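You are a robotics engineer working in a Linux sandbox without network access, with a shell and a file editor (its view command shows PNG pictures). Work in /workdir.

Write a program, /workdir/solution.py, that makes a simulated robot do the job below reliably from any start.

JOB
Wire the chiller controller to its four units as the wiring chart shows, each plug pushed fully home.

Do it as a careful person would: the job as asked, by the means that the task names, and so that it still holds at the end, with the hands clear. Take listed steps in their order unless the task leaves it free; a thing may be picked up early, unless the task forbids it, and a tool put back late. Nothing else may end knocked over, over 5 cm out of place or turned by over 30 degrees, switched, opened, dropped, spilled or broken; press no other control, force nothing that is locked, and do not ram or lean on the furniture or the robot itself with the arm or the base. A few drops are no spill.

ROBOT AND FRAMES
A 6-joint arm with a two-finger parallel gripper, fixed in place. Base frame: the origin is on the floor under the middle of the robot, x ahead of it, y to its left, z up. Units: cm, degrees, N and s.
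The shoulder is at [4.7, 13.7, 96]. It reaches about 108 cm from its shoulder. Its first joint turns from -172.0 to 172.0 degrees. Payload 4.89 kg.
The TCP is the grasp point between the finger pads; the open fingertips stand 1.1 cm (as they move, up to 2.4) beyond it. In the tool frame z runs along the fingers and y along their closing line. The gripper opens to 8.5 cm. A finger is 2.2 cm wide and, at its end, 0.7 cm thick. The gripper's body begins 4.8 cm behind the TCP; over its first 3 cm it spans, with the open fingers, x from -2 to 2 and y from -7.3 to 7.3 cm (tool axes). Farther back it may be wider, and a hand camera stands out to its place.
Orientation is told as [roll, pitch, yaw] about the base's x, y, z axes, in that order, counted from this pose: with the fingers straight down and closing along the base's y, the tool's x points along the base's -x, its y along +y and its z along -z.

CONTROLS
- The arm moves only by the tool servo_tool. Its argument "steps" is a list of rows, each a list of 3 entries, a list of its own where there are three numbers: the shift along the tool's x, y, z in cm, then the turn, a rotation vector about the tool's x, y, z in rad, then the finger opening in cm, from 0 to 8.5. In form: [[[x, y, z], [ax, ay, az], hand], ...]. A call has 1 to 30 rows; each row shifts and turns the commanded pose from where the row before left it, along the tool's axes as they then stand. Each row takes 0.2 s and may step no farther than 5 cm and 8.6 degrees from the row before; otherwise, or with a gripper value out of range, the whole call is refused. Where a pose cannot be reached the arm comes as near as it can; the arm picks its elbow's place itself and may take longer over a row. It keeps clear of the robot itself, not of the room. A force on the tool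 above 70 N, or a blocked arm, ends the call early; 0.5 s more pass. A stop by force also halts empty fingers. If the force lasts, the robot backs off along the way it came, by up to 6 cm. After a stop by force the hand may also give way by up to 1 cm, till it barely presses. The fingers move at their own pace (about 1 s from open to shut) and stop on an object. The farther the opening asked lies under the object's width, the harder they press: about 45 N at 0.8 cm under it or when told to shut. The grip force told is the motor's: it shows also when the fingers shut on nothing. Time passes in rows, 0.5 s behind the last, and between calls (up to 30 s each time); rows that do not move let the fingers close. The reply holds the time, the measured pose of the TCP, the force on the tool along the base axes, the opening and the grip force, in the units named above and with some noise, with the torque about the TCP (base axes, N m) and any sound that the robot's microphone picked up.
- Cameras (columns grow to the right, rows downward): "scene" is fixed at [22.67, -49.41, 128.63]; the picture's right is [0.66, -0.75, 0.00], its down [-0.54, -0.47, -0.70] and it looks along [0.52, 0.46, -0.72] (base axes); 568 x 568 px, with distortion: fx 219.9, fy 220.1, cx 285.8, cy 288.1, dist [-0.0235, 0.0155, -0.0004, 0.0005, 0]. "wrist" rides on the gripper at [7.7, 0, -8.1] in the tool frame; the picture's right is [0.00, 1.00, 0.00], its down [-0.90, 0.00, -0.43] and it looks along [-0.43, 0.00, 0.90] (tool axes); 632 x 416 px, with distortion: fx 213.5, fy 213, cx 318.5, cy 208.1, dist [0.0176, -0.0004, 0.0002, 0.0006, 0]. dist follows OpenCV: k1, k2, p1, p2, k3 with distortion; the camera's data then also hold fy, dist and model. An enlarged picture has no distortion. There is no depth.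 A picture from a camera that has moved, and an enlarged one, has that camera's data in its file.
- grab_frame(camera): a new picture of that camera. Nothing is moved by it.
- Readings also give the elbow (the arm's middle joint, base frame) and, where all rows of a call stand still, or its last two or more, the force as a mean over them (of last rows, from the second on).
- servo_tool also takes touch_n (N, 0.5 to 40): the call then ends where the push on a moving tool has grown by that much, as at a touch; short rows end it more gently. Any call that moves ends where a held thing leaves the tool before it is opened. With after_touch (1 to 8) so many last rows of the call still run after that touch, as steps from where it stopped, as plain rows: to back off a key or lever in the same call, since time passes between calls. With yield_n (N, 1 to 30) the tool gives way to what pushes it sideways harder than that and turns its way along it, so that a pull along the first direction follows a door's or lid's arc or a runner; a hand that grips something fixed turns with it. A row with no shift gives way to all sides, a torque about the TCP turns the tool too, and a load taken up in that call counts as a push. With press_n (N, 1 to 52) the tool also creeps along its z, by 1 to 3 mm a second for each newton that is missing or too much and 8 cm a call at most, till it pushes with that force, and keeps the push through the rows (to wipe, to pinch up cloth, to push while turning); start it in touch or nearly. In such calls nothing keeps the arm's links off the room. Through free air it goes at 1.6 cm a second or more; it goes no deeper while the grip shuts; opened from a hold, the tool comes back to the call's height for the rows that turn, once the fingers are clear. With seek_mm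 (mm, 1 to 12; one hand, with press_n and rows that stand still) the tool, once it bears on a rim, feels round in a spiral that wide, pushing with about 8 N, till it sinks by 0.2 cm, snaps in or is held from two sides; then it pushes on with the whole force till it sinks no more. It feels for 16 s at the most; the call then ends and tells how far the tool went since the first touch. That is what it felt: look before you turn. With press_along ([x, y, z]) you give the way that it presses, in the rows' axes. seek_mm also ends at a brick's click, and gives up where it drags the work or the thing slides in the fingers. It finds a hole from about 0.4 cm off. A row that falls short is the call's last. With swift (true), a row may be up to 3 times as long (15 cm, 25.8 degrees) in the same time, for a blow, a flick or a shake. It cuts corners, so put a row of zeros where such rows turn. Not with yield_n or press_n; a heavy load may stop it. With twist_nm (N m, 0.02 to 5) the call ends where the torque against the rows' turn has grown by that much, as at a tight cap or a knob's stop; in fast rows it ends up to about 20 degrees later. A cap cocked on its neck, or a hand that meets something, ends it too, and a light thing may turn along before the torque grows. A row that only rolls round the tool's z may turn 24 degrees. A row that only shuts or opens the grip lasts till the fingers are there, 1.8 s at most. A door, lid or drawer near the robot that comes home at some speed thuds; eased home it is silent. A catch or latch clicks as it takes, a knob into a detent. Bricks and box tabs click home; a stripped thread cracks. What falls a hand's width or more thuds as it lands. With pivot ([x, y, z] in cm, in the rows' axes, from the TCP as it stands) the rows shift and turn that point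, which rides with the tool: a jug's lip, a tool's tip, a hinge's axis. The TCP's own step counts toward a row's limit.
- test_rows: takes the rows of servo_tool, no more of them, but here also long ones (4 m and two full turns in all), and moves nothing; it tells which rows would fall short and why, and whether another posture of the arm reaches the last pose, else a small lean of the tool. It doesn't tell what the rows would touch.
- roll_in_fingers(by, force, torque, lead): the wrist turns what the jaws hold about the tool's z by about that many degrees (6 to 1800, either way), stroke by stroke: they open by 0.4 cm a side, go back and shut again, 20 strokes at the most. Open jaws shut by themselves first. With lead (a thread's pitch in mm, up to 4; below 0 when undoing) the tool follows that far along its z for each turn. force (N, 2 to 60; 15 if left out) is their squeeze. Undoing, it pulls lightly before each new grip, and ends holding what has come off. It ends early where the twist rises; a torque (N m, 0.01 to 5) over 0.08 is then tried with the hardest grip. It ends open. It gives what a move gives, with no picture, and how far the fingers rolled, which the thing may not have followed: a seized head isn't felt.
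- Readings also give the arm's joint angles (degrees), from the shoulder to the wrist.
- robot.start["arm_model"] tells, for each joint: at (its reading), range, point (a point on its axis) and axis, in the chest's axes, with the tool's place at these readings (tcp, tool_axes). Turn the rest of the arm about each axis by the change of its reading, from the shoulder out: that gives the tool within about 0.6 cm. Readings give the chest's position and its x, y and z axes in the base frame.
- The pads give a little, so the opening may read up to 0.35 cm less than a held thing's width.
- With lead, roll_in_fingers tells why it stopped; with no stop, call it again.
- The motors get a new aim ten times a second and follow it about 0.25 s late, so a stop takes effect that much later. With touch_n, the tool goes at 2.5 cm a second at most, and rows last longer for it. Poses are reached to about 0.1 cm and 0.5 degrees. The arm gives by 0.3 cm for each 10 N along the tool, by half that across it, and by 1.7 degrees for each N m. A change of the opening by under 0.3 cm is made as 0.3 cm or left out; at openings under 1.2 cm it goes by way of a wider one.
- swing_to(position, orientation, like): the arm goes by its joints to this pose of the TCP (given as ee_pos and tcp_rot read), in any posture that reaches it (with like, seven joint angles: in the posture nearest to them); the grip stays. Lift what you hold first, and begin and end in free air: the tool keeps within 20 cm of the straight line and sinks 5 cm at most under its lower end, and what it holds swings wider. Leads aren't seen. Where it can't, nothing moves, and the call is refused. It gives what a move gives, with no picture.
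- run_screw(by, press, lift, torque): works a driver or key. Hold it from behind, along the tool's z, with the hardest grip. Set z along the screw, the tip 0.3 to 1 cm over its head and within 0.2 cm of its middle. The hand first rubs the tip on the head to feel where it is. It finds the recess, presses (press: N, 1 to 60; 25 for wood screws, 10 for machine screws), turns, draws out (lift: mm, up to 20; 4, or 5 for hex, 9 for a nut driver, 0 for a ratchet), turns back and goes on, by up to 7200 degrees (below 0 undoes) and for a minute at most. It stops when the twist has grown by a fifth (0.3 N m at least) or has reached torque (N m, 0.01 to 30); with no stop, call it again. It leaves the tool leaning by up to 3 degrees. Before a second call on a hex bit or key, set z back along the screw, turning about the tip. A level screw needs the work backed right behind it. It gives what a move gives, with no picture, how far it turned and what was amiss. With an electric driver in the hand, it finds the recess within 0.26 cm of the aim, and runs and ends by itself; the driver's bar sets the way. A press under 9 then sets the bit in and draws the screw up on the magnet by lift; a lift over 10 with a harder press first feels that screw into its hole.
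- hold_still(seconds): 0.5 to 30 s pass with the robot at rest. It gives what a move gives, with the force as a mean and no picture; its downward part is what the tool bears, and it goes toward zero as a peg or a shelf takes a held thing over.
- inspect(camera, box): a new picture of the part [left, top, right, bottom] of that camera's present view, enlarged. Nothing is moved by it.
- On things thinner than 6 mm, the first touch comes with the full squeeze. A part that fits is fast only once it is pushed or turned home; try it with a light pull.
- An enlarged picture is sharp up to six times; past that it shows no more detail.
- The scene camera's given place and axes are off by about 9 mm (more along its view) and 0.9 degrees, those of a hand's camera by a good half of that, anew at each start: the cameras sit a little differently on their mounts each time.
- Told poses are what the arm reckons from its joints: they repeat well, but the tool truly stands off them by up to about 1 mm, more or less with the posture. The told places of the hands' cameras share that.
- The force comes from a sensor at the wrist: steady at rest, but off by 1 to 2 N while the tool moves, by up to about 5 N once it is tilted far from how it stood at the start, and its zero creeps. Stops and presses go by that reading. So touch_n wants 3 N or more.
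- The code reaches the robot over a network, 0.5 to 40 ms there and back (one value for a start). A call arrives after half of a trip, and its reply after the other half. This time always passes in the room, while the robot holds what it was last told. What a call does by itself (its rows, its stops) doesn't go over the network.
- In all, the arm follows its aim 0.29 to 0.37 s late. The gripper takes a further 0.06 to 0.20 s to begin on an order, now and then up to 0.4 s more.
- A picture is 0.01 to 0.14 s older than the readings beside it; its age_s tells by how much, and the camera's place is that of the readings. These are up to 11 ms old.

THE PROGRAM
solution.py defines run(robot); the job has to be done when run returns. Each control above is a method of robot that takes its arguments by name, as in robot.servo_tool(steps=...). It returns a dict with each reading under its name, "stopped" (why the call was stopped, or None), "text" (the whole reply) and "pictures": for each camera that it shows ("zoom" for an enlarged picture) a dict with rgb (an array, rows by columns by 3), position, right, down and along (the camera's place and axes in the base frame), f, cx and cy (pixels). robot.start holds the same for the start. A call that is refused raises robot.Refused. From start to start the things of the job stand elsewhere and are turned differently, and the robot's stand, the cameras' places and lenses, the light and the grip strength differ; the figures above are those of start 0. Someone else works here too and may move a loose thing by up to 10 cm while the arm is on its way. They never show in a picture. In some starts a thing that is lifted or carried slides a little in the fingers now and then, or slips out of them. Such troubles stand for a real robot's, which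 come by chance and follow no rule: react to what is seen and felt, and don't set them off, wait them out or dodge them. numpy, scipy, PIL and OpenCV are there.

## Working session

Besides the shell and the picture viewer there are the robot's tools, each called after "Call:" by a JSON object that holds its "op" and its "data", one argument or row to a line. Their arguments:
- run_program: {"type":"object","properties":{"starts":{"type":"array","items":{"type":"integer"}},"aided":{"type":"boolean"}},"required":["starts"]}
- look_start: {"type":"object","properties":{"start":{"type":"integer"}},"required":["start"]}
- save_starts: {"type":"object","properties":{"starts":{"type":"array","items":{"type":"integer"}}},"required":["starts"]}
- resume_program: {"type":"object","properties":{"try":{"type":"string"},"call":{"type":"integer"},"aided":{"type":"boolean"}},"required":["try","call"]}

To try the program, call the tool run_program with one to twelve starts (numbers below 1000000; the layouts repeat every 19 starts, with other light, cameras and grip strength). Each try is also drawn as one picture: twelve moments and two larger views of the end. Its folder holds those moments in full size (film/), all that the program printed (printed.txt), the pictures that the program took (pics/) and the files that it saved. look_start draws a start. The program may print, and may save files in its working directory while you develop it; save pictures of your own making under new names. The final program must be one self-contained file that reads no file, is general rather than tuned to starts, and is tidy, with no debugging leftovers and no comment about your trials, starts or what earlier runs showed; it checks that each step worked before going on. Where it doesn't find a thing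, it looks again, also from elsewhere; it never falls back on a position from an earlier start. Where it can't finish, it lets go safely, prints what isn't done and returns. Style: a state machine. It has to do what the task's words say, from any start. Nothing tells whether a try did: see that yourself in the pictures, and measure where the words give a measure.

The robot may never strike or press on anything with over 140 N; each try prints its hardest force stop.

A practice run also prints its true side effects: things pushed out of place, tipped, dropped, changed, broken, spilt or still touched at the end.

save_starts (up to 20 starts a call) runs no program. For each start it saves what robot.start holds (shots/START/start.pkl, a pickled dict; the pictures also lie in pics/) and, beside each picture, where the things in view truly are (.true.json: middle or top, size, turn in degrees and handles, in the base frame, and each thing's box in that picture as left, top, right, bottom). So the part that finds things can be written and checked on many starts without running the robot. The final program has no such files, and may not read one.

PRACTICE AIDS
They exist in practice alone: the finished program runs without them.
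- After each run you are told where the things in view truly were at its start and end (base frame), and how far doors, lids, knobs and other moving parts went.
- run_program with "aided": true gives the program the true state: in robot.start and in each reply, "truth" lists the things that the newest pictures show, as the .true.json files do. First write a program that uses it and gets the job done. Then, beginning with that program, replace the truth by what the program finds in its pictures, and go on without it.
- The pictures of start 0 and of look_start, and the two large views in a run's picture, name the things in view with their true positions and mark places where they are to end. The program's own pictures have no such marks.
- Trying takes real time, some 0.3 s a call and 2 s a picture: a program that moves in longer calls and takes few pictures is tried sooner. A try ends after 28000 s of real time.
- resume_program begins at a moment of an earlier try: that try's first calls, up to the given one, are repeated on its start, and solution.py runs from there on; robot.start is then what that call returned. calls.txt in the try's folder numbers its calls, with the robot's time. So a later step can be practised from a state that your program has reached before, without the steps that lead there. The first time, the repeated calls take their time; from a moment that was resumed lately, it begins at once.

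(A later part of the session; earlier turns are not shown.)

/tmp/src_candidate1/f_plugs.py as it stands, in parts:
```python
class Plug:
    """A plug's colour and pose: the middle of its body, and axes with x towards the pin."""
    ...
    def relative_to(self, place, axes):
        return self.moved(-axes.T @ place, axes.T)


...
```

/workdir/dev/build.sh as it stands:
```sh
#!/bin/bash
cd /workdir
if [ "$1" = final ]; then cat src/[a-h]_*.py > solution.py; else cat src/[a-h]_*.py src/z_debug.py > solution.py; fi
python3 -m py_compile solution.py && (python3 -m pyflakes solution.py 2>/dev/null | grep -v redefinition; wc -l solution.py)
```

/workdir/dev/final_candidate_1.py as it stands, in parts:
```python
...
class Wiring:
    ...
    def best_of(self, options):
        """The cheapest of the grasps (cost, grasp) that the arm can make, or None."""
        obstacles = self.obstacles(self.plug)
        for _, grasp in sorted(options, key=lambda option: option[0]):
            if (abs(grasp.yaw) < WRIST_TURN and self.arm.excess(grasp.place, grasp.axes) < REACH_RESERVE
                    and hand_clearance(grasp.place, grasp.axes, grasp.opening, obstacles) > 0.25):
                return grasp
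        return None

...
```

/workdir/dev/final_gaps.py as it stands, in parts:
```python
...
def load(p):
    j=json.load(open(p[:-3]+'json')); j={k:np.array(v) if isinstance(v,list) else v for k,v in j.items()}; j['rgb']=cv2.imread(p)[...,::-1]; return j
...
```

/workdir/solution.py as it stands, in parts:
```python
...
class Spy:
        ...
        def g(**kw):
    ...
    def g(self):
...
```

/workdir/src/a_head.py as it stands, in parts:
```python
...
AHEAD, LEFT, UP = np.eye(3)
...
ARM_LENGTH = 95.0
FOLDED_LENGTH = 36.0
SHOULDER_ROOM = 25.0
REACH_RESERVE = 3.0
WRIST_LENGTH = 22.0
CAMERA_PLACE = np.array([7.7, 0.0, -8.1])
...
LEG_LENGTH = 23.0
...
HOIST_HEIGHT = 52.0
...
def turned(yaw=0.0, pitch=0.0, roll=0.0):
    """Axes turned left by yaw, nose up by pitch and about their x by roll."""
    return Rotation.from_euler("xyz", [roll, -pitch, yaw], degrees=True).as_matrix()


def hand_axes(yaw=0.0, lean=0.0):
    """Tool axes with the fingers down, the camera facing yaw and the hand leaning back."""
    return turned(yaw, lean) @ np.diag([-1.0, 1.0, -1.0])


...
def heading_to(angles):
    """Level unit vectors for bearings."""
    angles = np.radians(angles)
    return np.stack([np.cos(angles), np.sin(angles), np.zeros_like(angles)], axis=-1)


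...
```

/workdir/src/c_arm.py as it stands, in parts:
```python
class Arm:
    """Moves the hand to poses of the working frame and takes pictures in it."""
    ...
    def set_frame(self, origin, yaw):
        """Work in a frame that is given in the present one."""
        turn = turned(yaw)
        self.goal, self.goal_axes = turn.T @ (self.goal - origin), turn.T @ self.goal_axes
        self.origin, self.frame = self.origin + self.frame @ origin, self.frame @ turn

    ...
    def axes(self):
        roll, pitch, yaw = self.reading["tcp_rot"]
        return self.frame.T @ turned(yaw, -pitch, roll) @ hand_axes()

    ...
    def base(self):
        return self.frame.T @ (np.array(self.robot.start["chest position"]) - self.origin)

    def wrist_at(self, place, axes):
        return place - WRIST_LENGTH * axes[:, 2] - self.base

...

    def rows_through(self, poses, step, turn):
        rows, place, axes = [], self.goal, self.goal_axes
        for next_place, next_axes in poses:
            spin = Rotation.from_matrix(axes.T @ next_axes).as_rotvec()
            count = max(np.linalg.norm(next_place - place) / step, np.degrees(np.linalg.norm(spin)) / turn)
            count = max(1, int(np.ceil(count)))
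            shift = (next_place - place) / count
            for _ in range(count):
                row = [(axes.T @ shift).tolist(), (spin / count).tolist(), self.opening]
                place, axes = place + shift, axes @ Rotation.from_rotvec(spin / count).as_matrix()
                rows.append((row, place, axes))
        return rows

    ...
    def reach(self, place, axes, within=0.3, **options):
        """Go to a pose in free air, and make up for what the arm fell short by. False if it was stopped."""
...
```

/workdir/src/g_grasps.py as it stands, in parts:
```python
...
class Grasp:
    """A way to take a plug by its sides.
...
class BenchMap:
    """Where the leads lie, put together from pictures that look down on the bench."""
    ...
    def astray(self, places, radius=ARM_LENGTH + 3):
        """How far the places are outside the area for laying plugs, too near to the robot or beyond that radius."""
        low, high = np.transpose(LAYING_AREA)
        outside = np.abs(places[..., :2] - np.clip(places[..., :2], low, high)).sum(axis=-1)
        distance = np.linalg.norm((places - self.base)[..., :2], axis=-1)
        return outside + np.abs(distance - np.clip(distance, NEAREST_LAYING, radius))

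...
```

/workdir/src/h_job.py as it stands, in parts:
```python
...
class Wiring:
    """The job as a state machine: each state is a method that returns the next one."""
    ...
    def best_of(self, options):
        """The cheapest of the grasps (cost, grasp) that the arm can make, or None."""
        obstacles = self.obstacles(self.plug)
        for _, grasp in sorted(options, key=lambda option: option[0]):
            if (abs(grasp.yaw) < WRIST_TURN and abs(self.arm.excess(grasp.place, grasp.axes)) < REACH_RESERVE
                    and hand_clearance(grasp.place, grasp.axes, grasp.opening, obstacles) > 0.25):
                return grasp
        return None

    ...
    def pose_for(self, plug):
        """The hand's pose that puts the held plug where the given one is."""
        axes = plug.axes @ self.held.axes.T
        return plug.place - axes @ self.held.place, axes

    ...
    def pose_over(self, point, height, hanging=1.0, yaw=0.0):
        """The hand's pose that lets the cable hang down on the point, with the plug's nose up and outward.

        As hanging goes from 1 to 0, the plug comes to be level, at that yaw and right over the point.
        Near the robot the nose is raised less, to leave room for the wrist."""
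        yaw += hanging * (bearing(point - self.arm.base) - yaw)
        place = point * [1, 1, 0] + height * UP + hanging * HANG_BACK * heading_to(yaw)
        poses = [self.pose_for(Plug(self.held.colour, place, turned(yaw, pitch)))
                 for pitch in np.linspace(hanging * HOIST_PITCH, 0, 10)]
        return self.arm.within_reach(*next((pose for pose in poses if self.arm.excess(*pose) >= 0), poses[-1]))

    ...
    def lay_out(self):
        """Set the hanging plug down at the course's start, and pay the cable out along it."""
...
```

View /tmp/f.png

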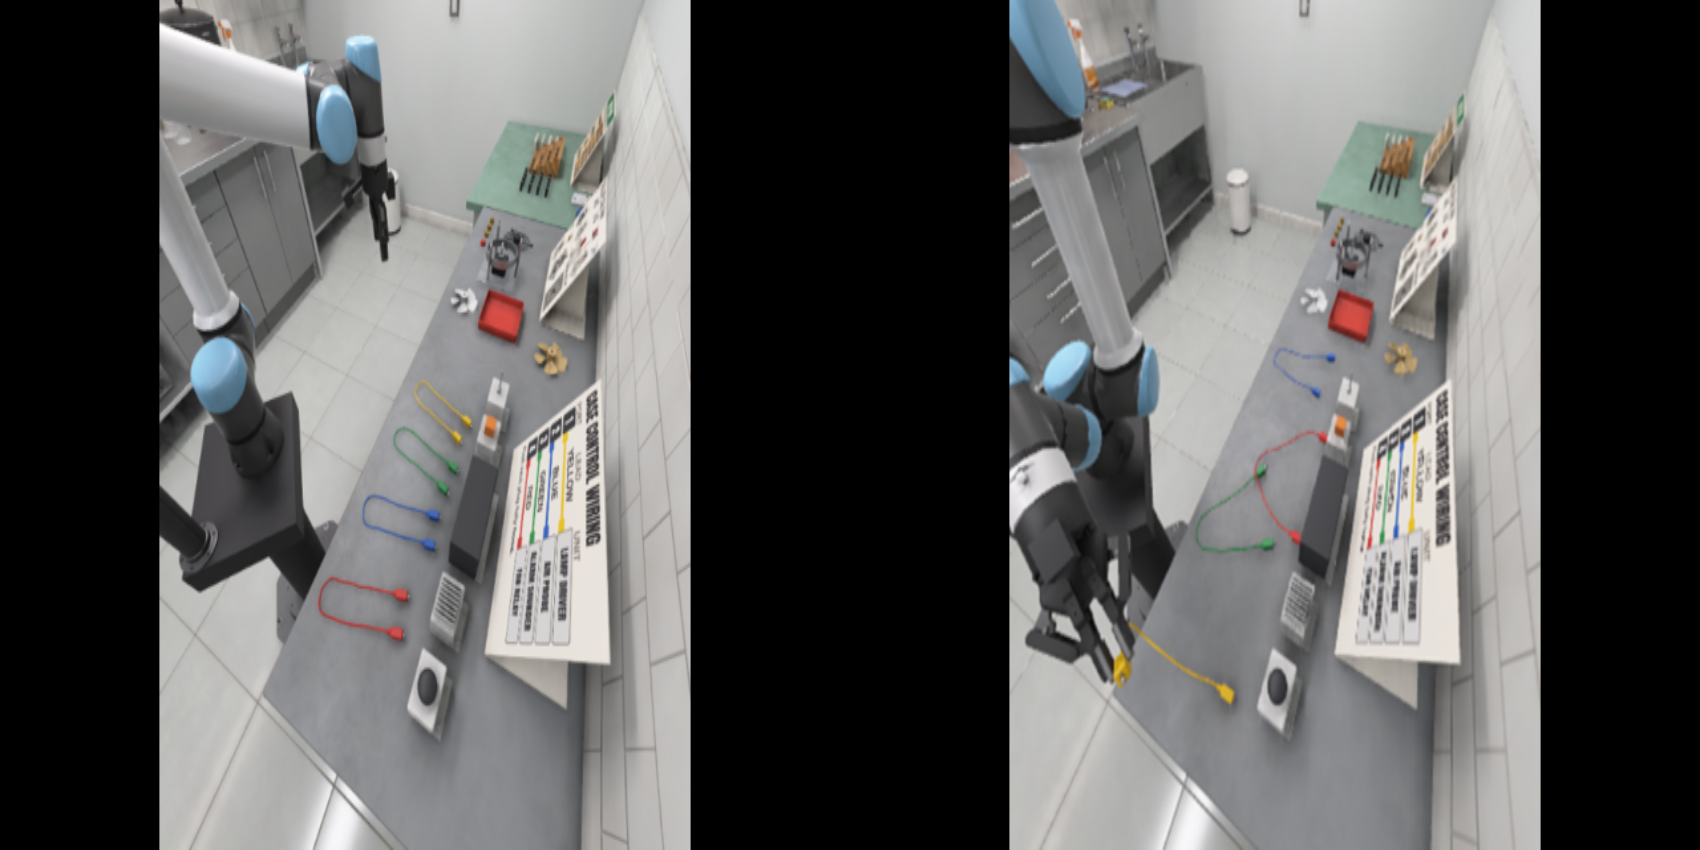

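```bash
cd /workdir && cat src/a_head.py src/b_view.py src/c_arm.py > solution.py && cat >> solution.py <<'E'


import re, pickle
def run(robot):
    arm = Arm(robot)
    arm.reach(np.array([60., -35, 112]), hand_axes(-35, 20))
    out = []
    for lean, yaw in ((20, -45), (20, 45), (20, -135), (33, -45), (65, -60), (45, -60), (45, -10), (40, -100)):
        for z in (77, 90, 105, 125):
            if lean > 40 and z < 80 or lean < 40 and z > 110: continue
            for y in (-20, -30, -40, -50, -60):
                A = hand_axes(yaw, lean)
                poses = [(np.array([x, y, z], float), A) for x in np.arange(62, 0, -2.5)]
                rows = [r for r, _, _ in arm.rows_through(poses, 400, 400)]
                t = robot.test_rows(steps=rows)['text']
                m = re.search(r'would fall short: row (\d+).*?\((row \d+: [^;]*)', t)
                out.append((lean, yaw, z, y, m and poses[int(m[1]) - 1][0][0], m and m[2]))
    pickle.dump(out, open('scan.pkl', 'wb'))
    print(len(out), robot.start['pictures']['scene']['position'])
E
```

```text
(no output)
```

Call:
{"op": "run_program", "data": {
  "starts": [0,5,12,2,11],
  "aided": true
}}

```text
start 0: the program ran to its end; ended at 7 s after 126 calls; force stops 0; side effects: none; picture: runs/028_start0/film.png
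truly, at the start (base frame, cm): red lead middle [27.8, -38.6, 74.3]; red plug middle [40.5, -42.1, 74.8], turned -119.0 degrees; red plug middle [37.6, -47.4, 74.8], turned -119.0 degrees; blue lead middle [41.8, -26.9, 74.3]; blue plug middle [54.0, -31.5, 74.8], turned -124.0 degrees; blue plug middle [50.7, -36.5, 74.8], turned -124.0 degrees; yellow lead middle [65.1, -4.3, 74.3]; yellow plug middle [73.7, -14.1, 74.8], turned -152.0 degrees; yellow plug middle [68.4, -17.0, 74.8], turned -152.0 degrees; green lead middle [54.2, -14.8, 74.3]; green plug middle [63.9, -23.6, 74.8], turned -145.0 degrees; green plug middle [58.9, -27.0, 74.8], turned -145.0 degrees
truly, at the end (base frame, cm): red lead middle [27.8, -38.6, 74.3]; red plug middle [40.5, -42.1, 74.8], turned -119.0 degrees; red plug middle [37.6, -47.4, 74.8], turned -119.0 degrees; blue lead middle [41.8, -26.9, 74.3]; blue plug middle [54.0, -31.5, 74.8], turned -124.0 degrees; blue plug middle [50.7, -36.5, 74.8], turned -124.0 degrees; yellow lead middle [65.1, -4.3, 74.3]; yellow plug middle [73.7, -14.1, 74.8], turned -152.0 degrees; yellow plug middle [68.4, -17.0, 74.8], turned -152.0 degrees; green lead middle [54.2, -14.8, 74.3]; green plug middle [63.9, -23.6, 74.8], turned -145.0 degrees; green plug middle [58.9, -27.0, 74.8], turned -145.0 degrees; wiring chart middle [78.3, -48.7, 87.3], turned -132.0 degrees
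125 [ 22.67 -49.41 128.63]

start 5: the program ran to its end; ended at 3 s after 126 calls; force stops 0; side effects: none; picture: runs/028_start5/film.png
truly, at the start (base frame, cm): red lead middle [29.2, -44.0, 74.3]; red plug middle [38.7, -53.1, 74.8], turned -147.0 degrees; red plug middle [33.6, -56.3, 74.8], turned -147.0 degrees; blue lead middle [36.0, -34.6, 74.3]; blue plug middle [48.8, -37.3, 74.8], turned -115.0 degrees; blue plug middle [46.3, -42.7, 74.8], turned -115.0 degrees; yellow lead middle [64.3, -17.8, 74.3]; yellow plug middle [77.4, -18.5, 74.8], turned -106.0 degrees; yellow plug middle [75.7, -24.3, 74.8], turned -106.0 degrees; green lead middle [52.4, -20.5, 74.3]; green plug middle [64.3, -25.8, 74.8], turned -127.0 degrees; green plug middle [60.7, -30.5, 74.8], turned -127.0 degrees; wiring chart middle [70.0, -64.1, 87.3], turned -134.0 degrees
truly, at the end (base frame, cm): red lead middle [29.2, -44.0, 74.3]; red plug middle [38.7, -53.1, 74.8], turned -147.0 degrees; red plug middle [33.6, -56.3, 74.8], turned -147.0 degrees; blue lead middle [36.0, -34.6, 74.3]; blue plug middle [48.8, -37.3, 74.8], turned -115.0 degrees; blue plug middle [46.3, -42.7, 74.8], turned -115.0 degrees; yellow lead middle [64.3, -17.8, 74.3]; yellow plug middle [77.4, -18.5, 74.8], turned -106.0 degrees; yellow plug middle [75.7, -24.3, 74.8], turned -106.0 degrees; green lead middle [52.4, -20.5, 74.3]; green plug middle [64.3, -25.8, 74.8], turned -127.0 degrees; green plug middle [60.7, -30.5, 74.8], turned -127.0 degrees; wiring chart middle [70.0, -64.1, 87.3], turned -134.0 degrees
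125 [ 22.71 -64.59 128.56]

start 12: the program ran to its end; ended at 4 s after 126 calls; force stops 0; side effects: none; picture: runs/028_start12/film.png
truly, at the start (base frame, cm): red lead middle [34.8, -34.9, 74.3]; red plug middle [47.9, -34.0, 74.8], turned -99.0 degrees; red plug middle [46.9, -39.9, 74.8], turned -99.0 degrees; blue lead middle [55.9, -16.1, 74.3]; blue plug middle [64.0, -26.4, 74.8], turned -155.0 degrees; blue plug middle [58.5, -28.9, 74.8], turned -155.0 degrees; yellow lead middle [72.7, 4.0, 74.3]; yellow plug middle [81.6, -5.7, 74.8], turned -151.0 degrees; yellow plug middle [76.3, -8.6, 74.8], turned -151.0 degrees; green lead middle [68.6, -11.5, 74.3]; green plug middle [78.1, -20.5, 74.8], turned -147.0 degrees; green plug middle [73.0, -23.8, 74.8], turned -147.0 degrees
truly, at the end (base frame, cm): red lead middle [34.8, -34.9, 74.3]; red plug middle [47.9, -34.0, 74.8], turned -99.0 degrees; red plug middle [46.9, -39.9, 74.8], turned -99.0 degrees; blue lead middle [55.9, -16.1, 74.3]; blue plug middle [64.0, -26.4, 74.8], turned -155.0 degrees; blue plug middle [58.5, -28.9, 74.8], turned -155.0 degrees; yellow lead middle [72.7, 4.0, 74.3]; yellow plug middle [81.6, -5.7, 74.8], turned -151.0 degrees; yellow plug middle [76.3, -8.6, 74.8], turned -151.0 degrees; green lead middle [68.6, -11.5, 74.3]; green plug middle [78.1, -20.5, 74.8], turned -147.0 degrees; green plug middle [73.0, -23.8, 74.8], turned -147.0 degrees; wiring chart middle [90.1, -45.5, 87.3], turned -142.0 degrees
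125 [  5.72 -64.27 144.79]

start 2: the program ran to its end; ended at 7 s after 126 calls; force stops 0; side effects: none; picture: runs/028_start2/film.png
truly, at the start (base frame, cm): red lead middle [40.7, -28.9, 74.3]; red plug middle [45.1, -41.3, 74.8], turned -173.0 degrees; red plug middle [39.1, -41.9, 74.8], turned -174.0 degrees; blue lead middle [44.1, -42.2, 74.3]; blue plug middle [57.3, -42.3, 74.8], turned -105.0 degrees; blue plug middle [55.7, -48.1, 74.8], turned -105.0 degrees; yellow lead middle [66.9, -12.3, 74.3]; yellow plug middle [79.9, -12.8, 74.8], turned -105.0 degrees; yellow plug middle [78.3, -18.6, 74.8], turned -105.0 degrees; green lead middle [58.7, -28.1, 74.3]; green plug middle [68.6, -36.7, 74.8], turned -144.0 degrees; green plug middle [63.7, -40.1, 74.8], turned -144.0 degrees
truly, at the end (base frame, cm): red lead middle [40.7, -28.9, 74.3]; red plug middle [45.1, -41.3, 74.8], turned -173.0 degrees; red plug middle [39.1, -41.9, 74.8], turned -174.0 degrees; blue lead middle [44.1, -42.2, 74.3]; blue plug middle [57.3, -42.3, 74.8], turned -105.0 degrees; blue plug middle [55.7, -48.1, 74.8], turned -105.0 degrees; yellow lead middle [66.9, -12.3, 74.3]; yellow plug middle [79.9, -12.8, 74.8], turned -105.0 degrees; yellow plug middle [78.3, -18.6, 74.8], turned -105.0 degrees; green lead middle [58.7, -28.1, 74.3]; green plug middle [68.6, -36.7, 74.8], turned -144.0 degrees; green plug middle [63.7, -40.1, 74.8], turned -144.0 degrees; wiring chart middle [81.6, -61.1, 87.3], turned -128.0 degrees
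125 [ 40.4  -49.48 144.45]

start 11: the program ran to its end; ended at 4 s after 126 calls; force stops 0; side effects: none; picture: runs/028_start11/film.png
truly, at the start (base frame, cm): red lead middle [41.2, -31.4, 74.3]; red plug middle [52.5, -38.0, 74.8], turned -134.0 degrees; red plug middle [48.3, -42.4, 74.8], turned -134.0 degrees; blue lead middle [56.5, -11.2, 74.3]; blue plug middle [63.8, -22.1, 74.8], turned -160.0 degrees; blue plug middle [58.2, -24.2, 74.8], turned -160.0 degrees; yellow lead middle [68.6, 3.6, 74.3]; yellow plug middle [80.7, -1.4, 74.8], turned -126.0 degrees; yellow plug middle [77.2, -6.3, 74.8], turned -126.0 degrees; green lead middle [66.1, -6.4, 74.3]; green plug middle [74.9, -16.1, 74.8], turned -151.0 degrees; green plug middle [69.7, -19.0, 74.8], turned -151.0 degrees
truly, at the end (base frame, cm): red lead middle [41.2, -31.4, 74.3]; red plug middle [52.5, -38.0, 74.8], turned -134.0 degrees; red plug middle [48.3, -42.4, 74.8], turned -134.0 degrees; blue lead middle [56.5, -11.2, 74.3]; blue plug middle [63.8, -22.1, 74.8], turned -160.0 degrees; blue plug middle [58.2, -24.2, 74.8], turned -160.0 degrees; yellow lead middle [68.6, 3.6, 74.3]; yellow plug middle [80.7, -1.4, 74.8], turned -126.0 degrees; yellow plug middle [77.2, -6.3, 74.8], turned -126.0 degrees; green lead middle [66.1, -6.4, 74.3]; green plug middle [74.9, -16.1, 74.8], turned -151.0 degrees; green plug middle [69.7, -19.0, 74.8], turned -151.0 degrees; wiring chart middle [93.1, -38.7, 87.3], turned -134.0 degrees
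125 [ 22.48  63.9  145.13]
```

```bash
cd /workdir && cp dev/final_candidate_1.py solution.py && python3 - <<'E'
import pickle,numpy as np,itertools
exec(open('src/a_head.py').read())
S={s:pickle.load(open(f'runs/028_start{s}/scan.pkl','rb')) for s in (0,5,12,2,11)}
print('wrist point (x,y,z) at first failing row; starts 0 5 12 2 11')
for i,(lean,yaw,z,y,_,_) in enumerate(S[0]):
    A=hand_axes(yaw,lean); w=np.array([0,y,z])-22*A[:,2]
    print(lean,yaw,z,y,'| wy %.0f wz %.0f |'%(w[1],w[2]-96),' '.join('   -  ' if S[s][i][4] is None else '%5.1f%s'%(S[s][i][4]+w[0],'b' if 'body' in S[s][i][5] else 'j' if 'joint' in S[s][i][5] else 'p') for s in S), '| model %.0f'%np.sqrt(max(36**2-(w[2]-96)**2-w[1]**2,625-w[1]**2,0)))
E
```

```text
wrist point (x,y,z) at first failing row; starts 0 5 12 2 11
20 -45 77 -20 | wy -15 wz 2 |  29.2b  29.2b  29.2b  29.2b  29.2b | model 33
20 -45 77 -30 | wy -25 wz 2 |  19.2b  19.2b  19.2b  19.2b  19.2b | model 26
20 -45 77 -40 | wy -35 wz 2 |   9.2b   9.2b   9.2b   9.2b   9.2b | model 10
20 -45 77 -50 | wy -45 wz 2 |   4.2b   4.2b   4.2b   4.2b   4.2b | model 0
20 -45 77 -60 | wy -55 wz 2 |  -3.3b  -3.3b  -3.3b  -3.3b  -3.3b | model 0
20 -45 90 -20 | wy -15 wz 15 |  21.7b  21.7b  21.7b  21.7b  21.7b | model 29
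20 -45 90 -30 | wy -25 wz 15 |    -      -      -      -      -   | model 22
20 -45 90 -40 | wy -35 wz 15 |   9.2b   9.2b   9.2b   9.2b   9.2b | model 0
20 -45 90 -50 | wy -45 wz 15 |  -0.8b  -0.8b   1.7b  -0.8b  -0.8b | model 0
20 -45 90 -60 | wy -55 wz 15 |  -0.8b  -0.8b  -0.8b  -0.8b  -0.8b | model 0
20 -45 105 -20 | wy -15 wz 30 |   6.7b   6.7b   6.7b   6.7b   6.7b | model 20
20 -45 105 -30 | wy -25 wz 30 |    -      -      -      -      -   | model 4
20 -45 105 -40 | wy -35 wz 30 |   9.2b   9.2b   9.2b   9.2b   9.2b | model 0
20 -45 105 -50 | wy -45 wz 30 |   1.7b   1.7b   1.7b   1.7b   1.7b | model 0
20 -45 105 -60 | wy -55 wz 30 |    -      -      -      -      -   | model 0
20 45 77 -20 | wy -25 wz 2 |  16.7b  16.7b  16.7b  16.7b  16.7b | model 26
20 45 77 -30 | wy -35 wz 2 |   9.2b   9.2b   9.2b   9.2b   9.2b | model 7
20 45 77 -40 | wy -45 wz 2 |   1.7b   1.7b   1.7b   1.7b   1.7b | model 0
20 45 77 -50 | wy -55 wz 2 |  -0.8b  -0.8b  -0.8b  -0.8b  -0.8b | model 0
20 45 77 -60 | wy -65 wz 2 |    -      -      -      -      -   | model 0
20 45 90 -20 | wy -25 wz 15 |   1.7b   1.7b   1.7b   1.7b   1.7b | model 21
20 45 90 -30 | wy -35 wz 15 |   9.2b   9.2b   9.2b   9.2b   9.2b | model 0
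20 45 90 -40 | wy -45 wz 15 |  -0.8b  -0.8b  -0.8b  -0.8b  -0.8b | model 0
20 45 90 -50 | wy -55 wz 15 |  -0.8b  -0.8b  -0.8b  -0.8b  -0.8b | model 0
20 45 90 -60 | wy -65 wz 15 |    -      -      -      -      -   | model 0
20 45 105 -20 | wy -25 wz 30 |   1.7b   1.7b   1.7b   1.7b   1.7b | model 0
20 45 105 -30 | wy -35 wz 30 |   9.2b   9.2b   9.2b   9.2b   9.2b | model 0
20 45 105 -40 | wy -45 wz 30 |  -0.8b  -0.8b  -0.8b  -0.8b  -0.8b | model 0
20 45 105 -50 | wy -55 wz 30 |    -      -      -      -      -   | model 0
20 45 105 -60 | wy -65 wz 30 |  -3.3b  -3.3b  -3.3b  -3.3b  -3.3b | model 0
20 -135 77 -20 | wy -15 wz 2 |  27.3b  27.3b  27.3b  27.3b  27.3b | model 33
20 -135 77 -30 | wy -25 wz 2 |  19.8b  19.8b  19.8b  19.8b  19.8b | model 26
20 -135 77 -40 | wy -35 wz 2 |   7.3b   7.3b   7.3b   7.3b   7.3b | model 10
20 -135 77 -50 | wy -45 wz 2 |    -      -      -      -      -   | model 0
20 -135 77 -60 | wy -55 wz 2 |    -      -      -      -      -   | model 0
20 -135 90 -20 | wy -15 wz 15 |  19.8b  19.8b  19.8b  19.8b  19.8b | model 29
20 -135 90 -30 | wy -25 wz 15 |    -      -      -      -      -   | model 22
20 -135 90 -40 | wy -35 wz 15 |   7.3b   7.3b   7.3b   7.3b   7.3b | model 0
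20 -135 90 -50 | wy -45 wz 15 |    -      -      -      -      -   | model 0
20 -135 90 -60 | wy -55 wz 15 |    -      -      -      -      -   | model 0
20 -135 105 -20 | wy -15 wz 30 |    -      -      -      -      -   | model 20
20 -135 105 -30 | wy -25 wz 30 |    -      -      -      -      -   | model 4
20 -135 105 -40 | wy -35 wz 30 |   7.3b   7.3b   7.3b   7.3b   7.3b | model 0
20 -135 105 -50 | wy -45 wz 30 |    -      -      -      -      -   | model 0
20 -135 105 -60 | wy -55 wz 30 |    -      -      -      -      -   | model 0
33 -45 77 -20 | wy -12 wz -1 |  28.5b  28.5b  28.5b  28.5b  28.5b | model 34
33 -45 77 -30 | wy -22 wz -1 |  23.5b  23.5b  23.5b  23.5b  23.5b | model 29
33 -45 77 -40 | wy -32 wz -1 |  11.0b  11.0b  11.0b  11.0b  11.0b | model 17
33 -45 77 -50 | wy -42 wz -1 |   6.0b   6.0b   6.0b   6.0b   6.0b | model 0
33 -45 77 -60 | wy -52 wz -1 |  -1.5b  -1.5b  -1.5b  -1.5b  -1.5b | model 0
33 -45 90 -20 | wy -12 wz 12 |  28.5b  28.5b  28.5b  28.5b  28.5b | model 32
33 -45 90 -30 | wy -22 wz 12 |  18.5b  18.5b  18.5b  18.5b  18.5b | model 26
33 -45 90 -40 | wy -32 wz 12 |   8.5b   8.5b   8.5b   8.5b   8.5b | model 12
33 -45 90 -50 | wy -42 wz 12 |   6.0b   6.0b   6.0b   6.0b   6.0b | model 0
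33 -45 90 -60 | wy -52 wz 12 |   1.0b   1.0b   1.0b   1.0b   1.0b | model 0
33 -45 105 -20 | wy -12 wz 27 |  13.5p  13.5p  13.5p  13.5p  13.5p | model 22
33 -45 105 -30 | wy -22 wz 27 |  -1.5b  -1.5b  -1.5b  -1.5b  -1.5b | model 13
33 -45 105 -40 | wy -32 wz 27 |   8.5b   8.5b   8.5b   8.5b   8.5b | model 0
33 -45 105 -50 | wy -42 wz 27 |   6.0b   6.0b   6.0b   6.0b   6.0b | model 0
33 -45 105 -60 | wy -52 wz 27 |  -4.0b  -4.0b  -4.0b  -4.0b  -4.0b | model 0
65 -60 90 -20 | wy -3 wz 3 |  29.5b  29.5b  29.5b  29.5b  29.5b | model 36
65 -60 90 -30 | wy -13 wz 3 |  24.5b  24.5b  24.5b  24.5b  24.5b | model 34
65 -60 90 -40 | wy -23 wz 3 |  17.0b  17.0b  17.0b  17.0b  17.0b | model 28
65 -60 90 -50 | wy -33 wz 3 |   9.5b   9.5b   9.5b   9.5b   9.5b | model 15
65 -60 90 -60 | wy -43 wz 3 |   2.0b   2.0b   2.0b   2.0b   2.0b | model 0
65 -60 105 -20 | wy -3 wz 18 |  27.0b  27.0b  27.0b  27.0b  27.0b | model 31
65 -60 105 -30 | wy -13 wz 18 |  22.0b  22.0b  22.0b  22.0b  22.0b | model 28
65 -60 105 -40 | wy -23 wz 18 |   7.0b  -0.5b   7.0b   9.5b  -0.5b | model 21
65 -60 105 -50 | wy -33 wz 18 |   9.5b   9.5b   9.5b   9.5b   9.5b | model 0
65 -60 105 -60 | wy -43 wz 18 |   2.0b   2.0b   2.0b   2.0b   2.0b | model 0
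65 -60 125 -20 | wy -3 wz 38 |  19.5p  19.5p  19.5p  19.5p  19.5p | model 25
65 -60 125 -30 | wy -13 wz 38 |  14.5p  12.0p  14.5p  14.5p  12.0p | model 22
65 -60 125 -40 | wy -23 wz 38 |  -0.5b  -0.5b  -0.5b  -0.5b  -0.5b | model 10
65 -60 125 -50 | wy -33 wz 38 |   9.5b   9.5b   9.5b   9.5b   9.5b | model 0
65 -60 125 -60 | wy -43 wz 38 |   4.5b   4.5b   4.5b   4.5b   4.5b | model 0
45 -60 90 -20 | wy -7 wz 10 |  29.2b  29.2b  29.2b  29.2b  29.2b | model 34
45 -60 90 -30 | wy -17 wz 10 |  26.7b  26.7b  26.7b  26.7b  26.7b | model 31
45 -60 90 -40 | wy -27 wz 10 |  11.7b  11.7b  11.7b  11.7b  11.7b | model 22
45 -60 90 -50 | wy -37 wz 10 |   9.2b   9.2b   9.2b   9.2b   9.2b | model 0
45 -60 90 -60 | wy -47 wz 10 |   4.2b   4.2b   4.2b   4.2b   4.2b | model 0
45 -60 105 -20 | wy -7 wz 25 |  16.7p  16.7p  16.7p  16.7p  16.7p | model 26
45 -60 105 -30 | wy -17 wz 25 |  -3.3b  -3.3b  -3.3b  -3.3b  -3.3b | model 20
45 -60 105 -40 | wy -27 wz 25 |  -0.8b  -0.8b  -0.8b  -0.8b  -0.8b | model 0
45 -60 105 -50 | wy -37 wz 25 |   9.2b   9.2b   9.2b   9.2b   9.2b | model 0
45 -60 105 -60 | wy -47 wz 25 |  -0.8b  -0.8b  -0.8b  -0.8b  -0.8b | model 0
45 -60 125 -20 | wy -7 wz 45 |  16.7p  16.7p  16.7p  16.7p  16.7p | model 24
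45 -60 125 -30 | wy -17 wz 45 |  -3.3b  -0.8b  -3.3b  -3.3b  -3.3b | model 19
45 -60 125 -40 | wy -27 wz 45 |  -0.8b  -0.8b  -0.8b  -0.8b   1.7b | model 0
45 -60 125 -50 | wy -37 wz 45 |   9.2b   9.2b   9.2b   9.2b   9.2b | model 0
45 -60 125 -60 | wy -47 wz 45 |  -0.8b  -0.8b  -0.8b  -0.8b  -0.8b | model 0
45 -10 90 -20 | wy -17 wz 10 |  26.7b  26.7b  26.7b  26.7b  26.7b | model 30
45 -10 90 -30 | wy -27 wz 10 |   6.7b   6.7b   6.7b   6.7b   6.7b | model 21
45 -10 90 -40 | wy -37 wz 10 |   9.2b   9.2b   9.2b   9.2b   9.2b | model 0
45 -10 90 -50 | wy -47 wz 10 |  -0.8b  -0.8b  -0.8b  -0.8b  -0.8b | model 0
45 -10 90 -60 | wy -57 wz 10 |   1.7b   1.7b   1.7b   1.7b   1.7b | model 0
45 -10 105 -20 | wy -17 wz 25 |   4.2b   4.2b   4.2b   4.2b   4.2b | model 20
45 -10 105 -30 | wy -27 wz 25 |   6.7b   6.7b   6.7b   6.7b   6.7b | model 0
45 -10 105 -40 | wy -37 wz 25 |   9.2b   9.2b   9.2b   9.2b   9.2b | model 0
45 -10 105 -50 | wy -47 wz 25 |  -0.8b  -0.8b  -0.8b  -0.8b  -0.8b | model 0
45 -10 105 -60 | wy -57 wz 25 |  -3.3b  -3.3b  -3.3b  -3.3b  -3.3b | model 0
45 -10 125 -20 | wy -17 wz 45 |   1.7b  -0.8b   1.7b  -0.8b   1.7b | model 18
45 -10 125 -30 | wy -27 wz 45 |   9.2b   9.2b   9.2b   9.2b   9.2b | model 0
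45 -10 125 -40 | wy -37 wz 45 |   9.2b   9.2b  11.7b   9.2b   9.2b | model 0
45 -10 125 -50 | wy -47 wz 45 |   6.7b   6.7b   6.7b   6.7b   6.7b | model 0
45 -10 125 -60 | wy -57 wz 45 |  -5.8b  -5.8b  -5.8b  -5.8b  -5.8b | model 0
40 -100 77 -20 | wy -6 wz -2 |  32.0b  32.0b  32.0b  32.0b  32.0b | model 35
40 -100 77 -30 | wy -16 wz -2 |  27.0b  27.0b  27.0b  27.0b  27.0b | model 32
40 -100 77 -40 | wy -26 wz -2 |  14.5b  14.5b  14.5b  14.5b  14.5b | model 25
40 -100 77 -50 | wy -36 wz -2 |   7.0b   7.0b   7.0b   7.0b   7.0b | model 0
40 -100 77 -60 | wy -46 wz -2 |    -      -      -      -      -   | model 0
40 -100 90 -20 | wy -6 wz 11 |  29.5b  29.5b  29.5b  29.5b  29.5b | model 34
40 -100 90 -30 | wy -16 wz 11 |  24.5b  24.5b  24.5b  24.5b  24.5b | model 30
40 -100 90 -40 | wy -26 wz 11 |   9.5b   9.5b   9.5b   9.5b   9.5b | model 22
40 -100 90 -50 | wy -36 wz 11 |   7.0b   7.0b   7.0b   7.0b   7.0b | model 0
40 -100 90 -60 | wy -46 wz 11 |    -      -      -      -      -   | model 0
40 -100 105 -20 | wy -6 wz 26 |  17.0p  17.0p  17.0p  17.0p  17.0p | model 24
40 -100 105 -30 | wy -16 wz 26 |    -      -      -      -      -   | model 19
40 -100 105 -40 | wy -26 wz 26 |    -      -      -      -      -   | model 0
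40 -100 105 -50 | wy -36 wz 26 |   7.0b   7.0b   9.5b   7.0b   7.0b | model 0
40 -100 105 -60 | wy -46 wz 26 |    -      -      -      -      -   | model 0
40 -100 125 -20 | wy -6 wz 46 |  17.0p  17.0p  17.0p  17.0p  17.0p | model 24
40 -100 125 -30 | wy -16 wz 46 |    -      -      -      -      -   | model 19
40 -100 125 -40 | wy -26 wz 46 |    -      -      -      -      -   | model 0
40 -100 125 -50 | wy -36 wz 46 |   7.0b   7.0b   7.0b   7.0b   7.0b | model 0
40 -100 125 -60 | wy -46 wz 46 |    -      -      -      -      -   | model 0
```

```bash
cd /workdir && python3 - <<'E'
def sub(path, old, new):
    s=open(path).read(); assert s.count(old)==1,(path,old,s.count(old)); open(path,'w').write(s.replace(old,new))
s=open('src/c_arm.py').read()
a=s.index('    def wrist_at'); b=s.index('    def rows_through')
s=s[:a]+'''    def shift_into_reach(self, place, axes):
        """The level shift that leaves the wrist ahead of the stand, and neither too near nor too far for the arm."""
        x, y, z = self.frame @ (place - WRIST_LENGTH * axes[:, 2] - self.base)
        limits = np.sqrt(np.maximum(np.square([FOLDED_LENGTH, ARM_LENGTH]) - z ** 2, SHOULDER_ROOM ** 2))
        ahead = np.array([max(x, STAND_FRONT), y, 0.0])
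        radius = np.linalg.norm(ahead)
        return self.frame.T @ (ahead * (np.clip(radius, *limits) / radius) - [x, y, 0.0])

    def excess(self, place, axes):
        """How far the pose is out of reach."""
        return np.linalg.norm(self.shift_into_reach(place, axes))

    def within_reach(self, place, axes):
        return place + self.shift_into_reach(place, axes), axes

'''+s[b:]
open('src/c_arm.py','w').write(s)
sub('src/a_head.py','SHOULDER_ROOM = 25.0\n','SHOULDER_ROOM = 25.0\nSTAND_FRONT = 15.0\n')
sub('src/h_job.py','abs(self.arm.excess(grasp.place, grasp.axes)) < REACH_RESERVE','self.arm.excess(grasp.place, grasp.axes) < REACH_RESERVE')
sub('src/h_job.py','''*next((pose for pose in poses if self.arm.excess(*pose) >= 0), poses[-1]))''','''*min(poses, key=lambda pose: self.arm.excess(*pose)))''')
E
grep -n "wrist_at" src/*.py
python3 - <<'E'
import pickle,numpy as np
FR=pickle.load(open('/workdir/dev/frames.pkl','rb'))
src=''.join(open(f'/workdir/src/{f}').read() for f in 'a_head.py b_view.py c_arm.py d_equipment.py e_chart.py f_plugs.py g_grasps.py h_job.py'.split())
src+='''

FRAMES = %r
import re, pickle
def run(robot):
    t = [x for x in robot.start['truth']] if isinstance(robot.start['truth'], list) else robot.start['truth']['things']
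    cam = np.array(robot.start['ee_pos'])
    o = min(FRAMES, key=lambda f: np.linalg.norm(cam - f[0]))[1]
    w = Wiring(robot); arm = w.arm; arm.set_frame(np.array(o), -45)
    print('base', arm.base.round(1))
    p = Plug('red', np.array([0, 0, .85]), np.eye(3)); w.grasp = g = Grasp(p); w.held = p.relative_to(g.place, g.axes)
    arm.reach(*w.pose_over(np.array([-10., -5, 0]), HOIST_HEIGHT))
    w.carry_along = lambda poses, then: poses
    bench = BenchMap.__new__(BenchMap); bench.base = arm.base
    rng = np.random.default_rng(1); out = []
    while len(out) < 250:
        bend = np.array([rng.choice([-29., -26]), rng.choice(np.arange(-39, 50, 2.5)), 0]); h = rng.choice(np.arange(-100, 101, 10.), 2)
        free, end = bend + LEG_LENGTH * heading_to(h)
        if abs(h[0] - h[1]) <= 20 or bench.astray(free) > 1 or bench.astray(end, ARM_LENGTH + 6) > 1: continue
        w.course = np.array([free, bend, end]); w.target = None; w.spot = Plug('red', end + .85 * UP, turned(h[1]))
        poses = w.lay_out() + [w.pose_for(w.spot)]
        rows = [r for r, _, _ in arm.rows_through(poses, 400, 400)]
        t = robot.test_rows(steps=rows)['text']
        m = re.search(r'would fall short: row.*', t)
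        out.append((w.course, h, m and m[0]))
        if m: print(w.course[:, :2].round().astype(int).tolist(), h, m[0][18:130])
    print('failed', sum(bool(x[2]) for x in out), 'of', len(out))
''' % [(list(pickle.load(open(f'/workdir/shots/{L}/start.pkl','rb'))['ee_pos']), FR[L][0].round(1).tolist()) for L in range(19)]
open('/workdir/solution.py','w').write(src); open('/workdir/dev/scan_courses.py','w').write(src)
E
```

```text
(no output)
```

Call:
{"op": "run_program", "data": {
  "starts": [0,5,11,15,3,13],
  "aided": true
}}

```text
start 0: the program ran to its end; ended at 10 s after 251 calls; force stops 0; side effects: none; picture: runs/029_start0/film.png
truly, at the start (base frame, cm): red lead middle [27.8, -38.6, 74.3]; red plug middle [40.5, -42.1, 74.8], turned -119.0 degrees; red plug middle [37.6, -47.4, 74.8], turned -119.0 degrees; blue lead middle [41.8, -26.9, 74.3]; blue plug middle [54.0, -31.5, 74.8], turned -124.0 degrees; blue plug middle [50.7, -36.5, 74.8], turned -124.0 degrees; yellow lead middle [65.1, -4.3, 74.3]; yellow plug middle [73.7, -14.1, 74.8], turned -152.0 degrees; yellow plug middle [68.4, -17.0, 74.8], turned -152.0 degrees; green lead middle [54.2, -14.8, 74.3]; green plug middle [63.9, -23.6, 74.8], turned -145.0 degrees; green plug middle [58.9, -27.0, 74.8], turned -145.0 degrees
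truly, at the end (base frame, cm): red lead middle [27.8, -38.6, 74.3]; red plug middle [40.5, -42.1, 74.8], turned -119.0 degrees; red plug middle [37.6, -47.4, 74.8], turned -119.0 degrees; blue lead middle [41.8, -26.9, 74.3]; blue plug middle [54.0, -31.5, 74.8], turned -124.0 degrees; blue plug middle [50.7, -36.5, 74.8], turned -124.0 degrees; yellow lead middle [65.1, -4.3, 74.3]; yellow plug middle [73.7, -14.1, 74.8], turned -152.0 degrees; yellow plug middle [68.4, -17.0, 74.8], turned -152.0 degrees; green lead middle [54.2, -14.8, 74.3]; green plug middle [63.9, -23.6, 74.8], turned -145.0 degrees; green plug middle [58.9, -27.0, 74.8], turned -145.0 degrees
base [-67.5 -19.   22. ]
[[-26, -37], [-26, -14], [-11, -32]] [-90. -50.] row 1 (row 1: the arm would meet the robot's body; short by 1.4 cm and 2.0 degrees; another posture of the arm r
failed 1 of 250

start 5: the program ran to its end; ended at 5 s after 251 calls; force stops 0; side effects: none; picture: runs/029_start5/film.png
truly, at the start (base frame, cm): red lead middle [29.2, -44.0, 74.3]; red plug middle [38.7, -53.1, 74.8], turned -147.0 degrees; red plug middle [33.6, -56.3, 74.8], turned -147.0 degrees; blue lead middle [36.0, -34.6, 74.3]; blue plug middle [48.8, -37.3, 74.8], turned -115.0 degrees; blue plug middle [46.3, -42.7, 74.8], turned -115.0 degrees; yellow lead middle [64.3, -17.8, 74.3]; yellow plug middle [77.4, -18.5, 74.8], turned -106.0 degrees; yellow plug middle [75.7, -24.3, 74.8], turned -106.0 degrees; green lead middle [52.4, -20.5, 74.3]; green plug middle [64.3, -25.8, 74.8], turned -127.0 degrees; green plug middle [60.7, -30.5, 74.8], turned -127.0 degrees; wiring chart middle [70.0, -64.1, 87.3], turned -134.0 degrees
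truly, at the end (base frame, cm): red lead middle [29.2, -44.0, 74.3]; red plug middle [38.7, -53.1, 74.8], turned -147.0 degrees; red plug middle [33.6, -56.3, 74.8], turned -147.0 degrees; blue lead middle [36.0, -34.6, 74.3]; blue plug middle [48.8, -37.3, 74.8], turned -115.0 degrees; blue plug middle [46.3, -42.7, 74.8], turned -115.0 degrees; yellow lead middle [64.3, -17.8, 74.3]; yellow plug middle [77.4, -18.5, 74.8], turned -106.0 degrees; yellow plug middle [75.7, -24.3, 74.8], turned -106.0 degrees; green lead middle [52.4, -20.5, 74.3]; green plug middle [64.3, -25.8, 74.8], turned -127.0 degrees; green plug middle [60.7, -30.5, 74.8], turned -127.0 degrees
base [-72.6 -13.9  22. ]
failed 0 of 250

start 11: the program ran to its end; ended at 5 s after 251 calls; force stops 0; side effects: none; picture: runs/029_start11/film.png
truly, at the start (base frame, cm): red lead middle [41.2, -31.4, 74.3]; red plug middle [52.5, -38.0, 74.8], turned -134.0 degrees; red plug middle [48.3, -42.4, 74.8], turned -134.0 degrees; blue lead middle [56.5, -11.2, 74.3]; blue plug middle [63.8, -22.1, 74.8], turned -160.0 degrees; blue plug middle [58.2, -24.2, 74.8], turned -160.0 degrees; yellow lead middle [68.6, 3.6, 74.3]; yellow plug middle [80.7, -1.4, 74.8], turned -126.0 degrees; yellow plug middle [77.2, -6.3, 74.8], turned -126.0 degrees; green lead middle [66.1, -6.4, 74.3]; green plug middle [74.9, -16.1, 74.8], turned -151.0 degrees; green plug middle [69.7, -19.0, 74.8], turned -151.0 degrees
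truly, at the end (base frame, cm): red lead middle [41.2, -31.4, 74.3]; red plug middle [52.5, -38.0, 74.8], turned -134.0 degrees; red plug middle [48.3, -42.4, 74.8], turned -134.0 degrees; blue lead middle [56.5, -11.2, 74.3]; blue plug middle [63.8, -22.1, 74.8], turned -160.0 degrees; blue plug middle [58.2, -24.2, 74.8], turned -160.0 degrees; yellow lead middle [68.6, 3.6, 74.3]; yellow plug middle [80.7, -1.4, 74.8], turned -126.0 degrees; yellow plug middle [77.2, -6.3, 74.8], turned -126.0 degrees; green lead middle [66.1, -6.4, 74.3]; green plug middle [74.9, -16.1, 74.8], turned -151.0 degrees; green plug middle [69.7, -19.0, 74.8], turned -151.0 degrees
base [-67.6 -29.   22. ]
failed 0 of 250

start 15: the program ran to its end; ended at 10 s after 251 calls; force stops 0; side effects: none; picture: runs/029_start15/film.png
truly, at the start (base frame, cm): red lead middle [38.3, -43.3, 74.3]; red plug middle [45.4, -54.3, 74.8], turned -161.0 degrees; red plug middle [39.7, -56.3, 74.8], turned -161.0 degrees; blue lead middle [44.0, -35.2, 74.4]; blue plug middle [55.0, -41.7, 74.9], turned -135.0 degrees; blue plug middle [51.2, -46.3, 74.8], turned -134.0 degrees; yellow lead middle [71.9, -5.2, 74.3]; yellow plug middle [79.5, -15.8, 74.8], turned -157.0 degrees; yellow plug middle [74.0, -18.1, 74.8], turned -157.0 degrees; green lead middle [52.4, -32.3, 74.5]; green plug middle [65.3, -35.4, 74.8], turned -117.0 degrees; green plug middle [62.2, -40.6, 74.8], turned -118.0 degrees
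truly, at the end (base frame, cm): red lead middle [38.3, -43.3, 74.3]; red plug middle [45.4, -54.3, 74.8], turned -161.0 degrees; red plug middle [39.7, -56.3, 74.8], turned -161.0 degrees; blue lead middle [44.0, -35.2, 74.4]; blue plug middle [55.0, -41.7, 74.9], turned -135.0 degrees; blue plug middle [51.2, -46.3, 74.8], turned -134.0 degrees; yellow lead middle [71.9, -5.2, 74.3]; yellow plug middle [79.5, -15.8, 74.8], turned -157.0 degrees; yellow plug middle [74.0, -18.1, 74.8], turned -157.0 degrees; green lead middle [52.4, -32.3, 74.5]; green plug middle [65.3, -35.4, 74.8], turned -117.0 degrees; green plug middle [62.2, -40.6, 74.8], turned -118.0 degrees
base [-77.4 -13.9  22.1]
failed 0 of 250

start 3: the program ran to its end; ended at 12 s after 251 calls; force stops 0; side effects: none; picture: runs/029_start3/film.png
truly, at the start (base frame, cm): red lead middle [38.2, -45.8, 74.3]; red plug middle [51.2, -46.6, 74.8], turned -107.0 degrees; red plug middle [49.5, -52.3, 74.8], turned -107.0 degrees; blue lead middle [66.0, -21.4, 74.6]; blue plug middle [74.5, -31.8, 74.9], turned -149.0 degrees; blue plug middle [68.7, -33.8, 74.8], turned -150.0 degrees; yellow lead middle [74.8, -7.8, 74.3]; yellow plug middle [87.3, -11.7, 74.8], turned -120.0 degrees; yellow plug middle [84.3, -16.9, 74.8], turned -120.0 degrees; green lead middle [68.9, -19.7, 74.4]; green plug middle [81.5, -22.9, 74.8], turned -122.0 degrees; green plug middle [78.9, -28.1, 74.8], turned -118.0 degrees
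truly, at the end (base frame, cm): red lead middle [38.2, -45.8, 74.3]; red plug middle [51.2, -46.6, 74.8], turned -107.0 degrees; red plug middle [49.5, -52.3, 74.8], turned -107.0 degrees; blue lead middle [66.0, -21.4, 74.6]; blue plug middle [74.5, -31.8, 74.9], turned -149.0 degrees; blue plug middle [68.7, -33.8, 74.8], turned -150.0 degrees; yellow lead middle [74.8, -7.8, 74.3]; yellow plug middle [87.3, -11.7, 74.8], turned -120.0 degrees; yellow plug middle [84.3, -16.9, 74.8], turned -120.0 degrees; green lead middle [68.9, -19.7, 74.4]; green plug middle [81.5, -22.9, 74.8], turned -122.0 degrees; green plug middle [78.9, -28.1, 74.8], turned -118.0 degrees
base [-82.5 -28.9  22. ]
failed 0 of 250

start 13: the program ran to its end; ended at 12 s after 251 calls; force stops 0; side effects: none; picture: runs/029_start13/film.png
truly, at the start (base frame, cm): red lead middle [53.5, -32.6, 74.3]; red plug middle [62.3, -42.3, 74.8], turned -151.0 degrees; red plug middle [57.0, -45.2, 74.8], turned -151.0 degrees; blue lead middle [61.1, -21.4, 74.3]; blue plug middle [73.6, -25.3, 74.8], turned -121.0 degrees; blue plug middle [70.6, -30.5, 74.8], turned -121.0 degrees; yellow lead middle [77.1, -1.4, 74.4]; yellow plug middle [88.0, -6.9, 74.8], turned -128.0 degrees; yellow plug middle [85.8, -12.0, 74.8], turned -132.0 degrees; green lead middle [73.0, -3.3, 74.4]; green plug middle [80.2, -14.6, 74.8], turned -168.0 degrees; green plug middle [74.1, -16.0, 74.8], turned -152.0 degrees
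truly, at the end (base frame, cm): red lead middle [53.5, -32.6, 74.3]; red plug middle [62.3, -42.3, 74.8], turned -151.0 degrees; red plug middle [57.0, -45.2, 74.8], turned -151.0 degrees; blue lead middle [61.1, -21.4, 74.3]; blue plug middle [73.6, -25.3, 74.8], turned -121.0 degrees; blue plug middle [70.6, -30.5, 74.8], turned -121.0 degrees; yellow lead middle [77.1, -1.4, 74.4]; yellow plug middle [88.0, -6.9, 74.8], turned -128.0 degrees; yellow plug middle [85.8, -12.0, 74.8], turned -132.0 degrees; green lead middle [73.0, -3.3, 74.4]; green plug middle [80.2, -14.6, 74.8], turned -168.0 degrees; green plug middle [74.1, -16.0, 74.8], turned -152.0 degrees
base [-77.6 -34.1  22. ]
failed 0 of 250
```

```bash
cd /workdir && dev/build.sh && cat dev/final_gaps.py && awk 'length>120' src/[a-h]_*.py
```

```text
1724 solution.py
import os; os.environ['OMP_NUM_THREADS']=os.environ['OPENBLAS_NUM_THREADS']='1'
import sys,glob,json,types,importlib.util,numpy as np,cv2
cv2.setNumThreads(1)
spec=importlib.util.spec_from_file_location('S','/workdir/dev/final_candidate_1.py'); S=importlib.util.module_from_spec(spec); spec.loader.exec_module(S)
UP,LEFT,AHEAD=S.UP,S.LEFT,S.AHEAD
def load(p):
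    j=json.load(open(p[:-3]+'json')); j={k:np.array(v) if isinstance(v,list) else v for k,v in j.items()}; j['rgb']=cv2.imread(p)[...,::-1]; return j
def face(view,img,p,port,dx=0,dy=0):
    mid,hw,hh=(2.1,1.3,1.5) if port else (2.65,3.2,1.9)
    f=view.sample(img,S.plane_grid(p+mid*UP+dx*AHEAD+dy*LEFT,-LEFT,-UP,hw,hh,0.06))
    f=cv2.GaussianBlur(f,(0,0),0.7,sigmaY=2.7); f-=f.mean(axis=0,keepdims=True); return f/np.linalg.norm(f)
for r in sorted(glob.glob('runs/'+sys.argv[1])):
    Z=sorted(glob.glob(r+'/pics/*zoom*.png'),key=lambda p:int(p.split('/')[-1].split('_')[0]))
    queue=[load(p) for p in [r+'/pics/002_wrist.png']+Z[:22]]
    w0=load(r+'/pics/000_wrist.png')
    robot=types.SimpleNamespace(start=dict(pictures=dict(wrist=w0,scene=load(r+'/pics/000_scene.png')),width=8.5,ee_pos=[50,0,100],tcp_rot=[0,0,0]))
    w=S.Wiring(robot); w.travel=lambda *a:None; w.arm.look=lambda *a:w.arm.view(queue.pop(0)); w.arm.grip=lambda o:None
    try:
        w.find_controller(); w.calibrate(); w.find_units(); w.read_chart()
    except Exception as e: print(r,'replay failed',repr(e)); continue
    out={}
    for p in Z[-8:]:
        v=w.arm.view(load(p)); c=v.meet(S.PICTURE_SIZE/2,2,3.0)[0]
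        i=int(np.argmin([abs(s.place[1]-c[1]) for s in w.sockets])); s=w.sockets[i]; ref=w.head_on_view(i)
        pick=lambda u:u.rgb.min(axis=2) if s.is_port else u.rgb.max(axis=2)
        t=face(ref,pick(ref),s.place,s.is_port); img=pick(v)
        best=max(((face(v,img,s.place,s.is_port,dx,dy)*t).sum(),dx) for dx in np.arange(-.14,.141,.01) for dy in np.arange(-.15,.151,.05))
        plug,_=S.fit_plug([v],s.plug(),S.SEATED_SPREAD)
        out[i]=10*(s.plug().place[0]-plug.place[0]+best[1]-(0.045 if s.is_port else 0.025))
    print(r[5:],'mm over flush:',' '.join(f'{out[i]:+.1f}' for i in sorted(out)),flush=True)
```

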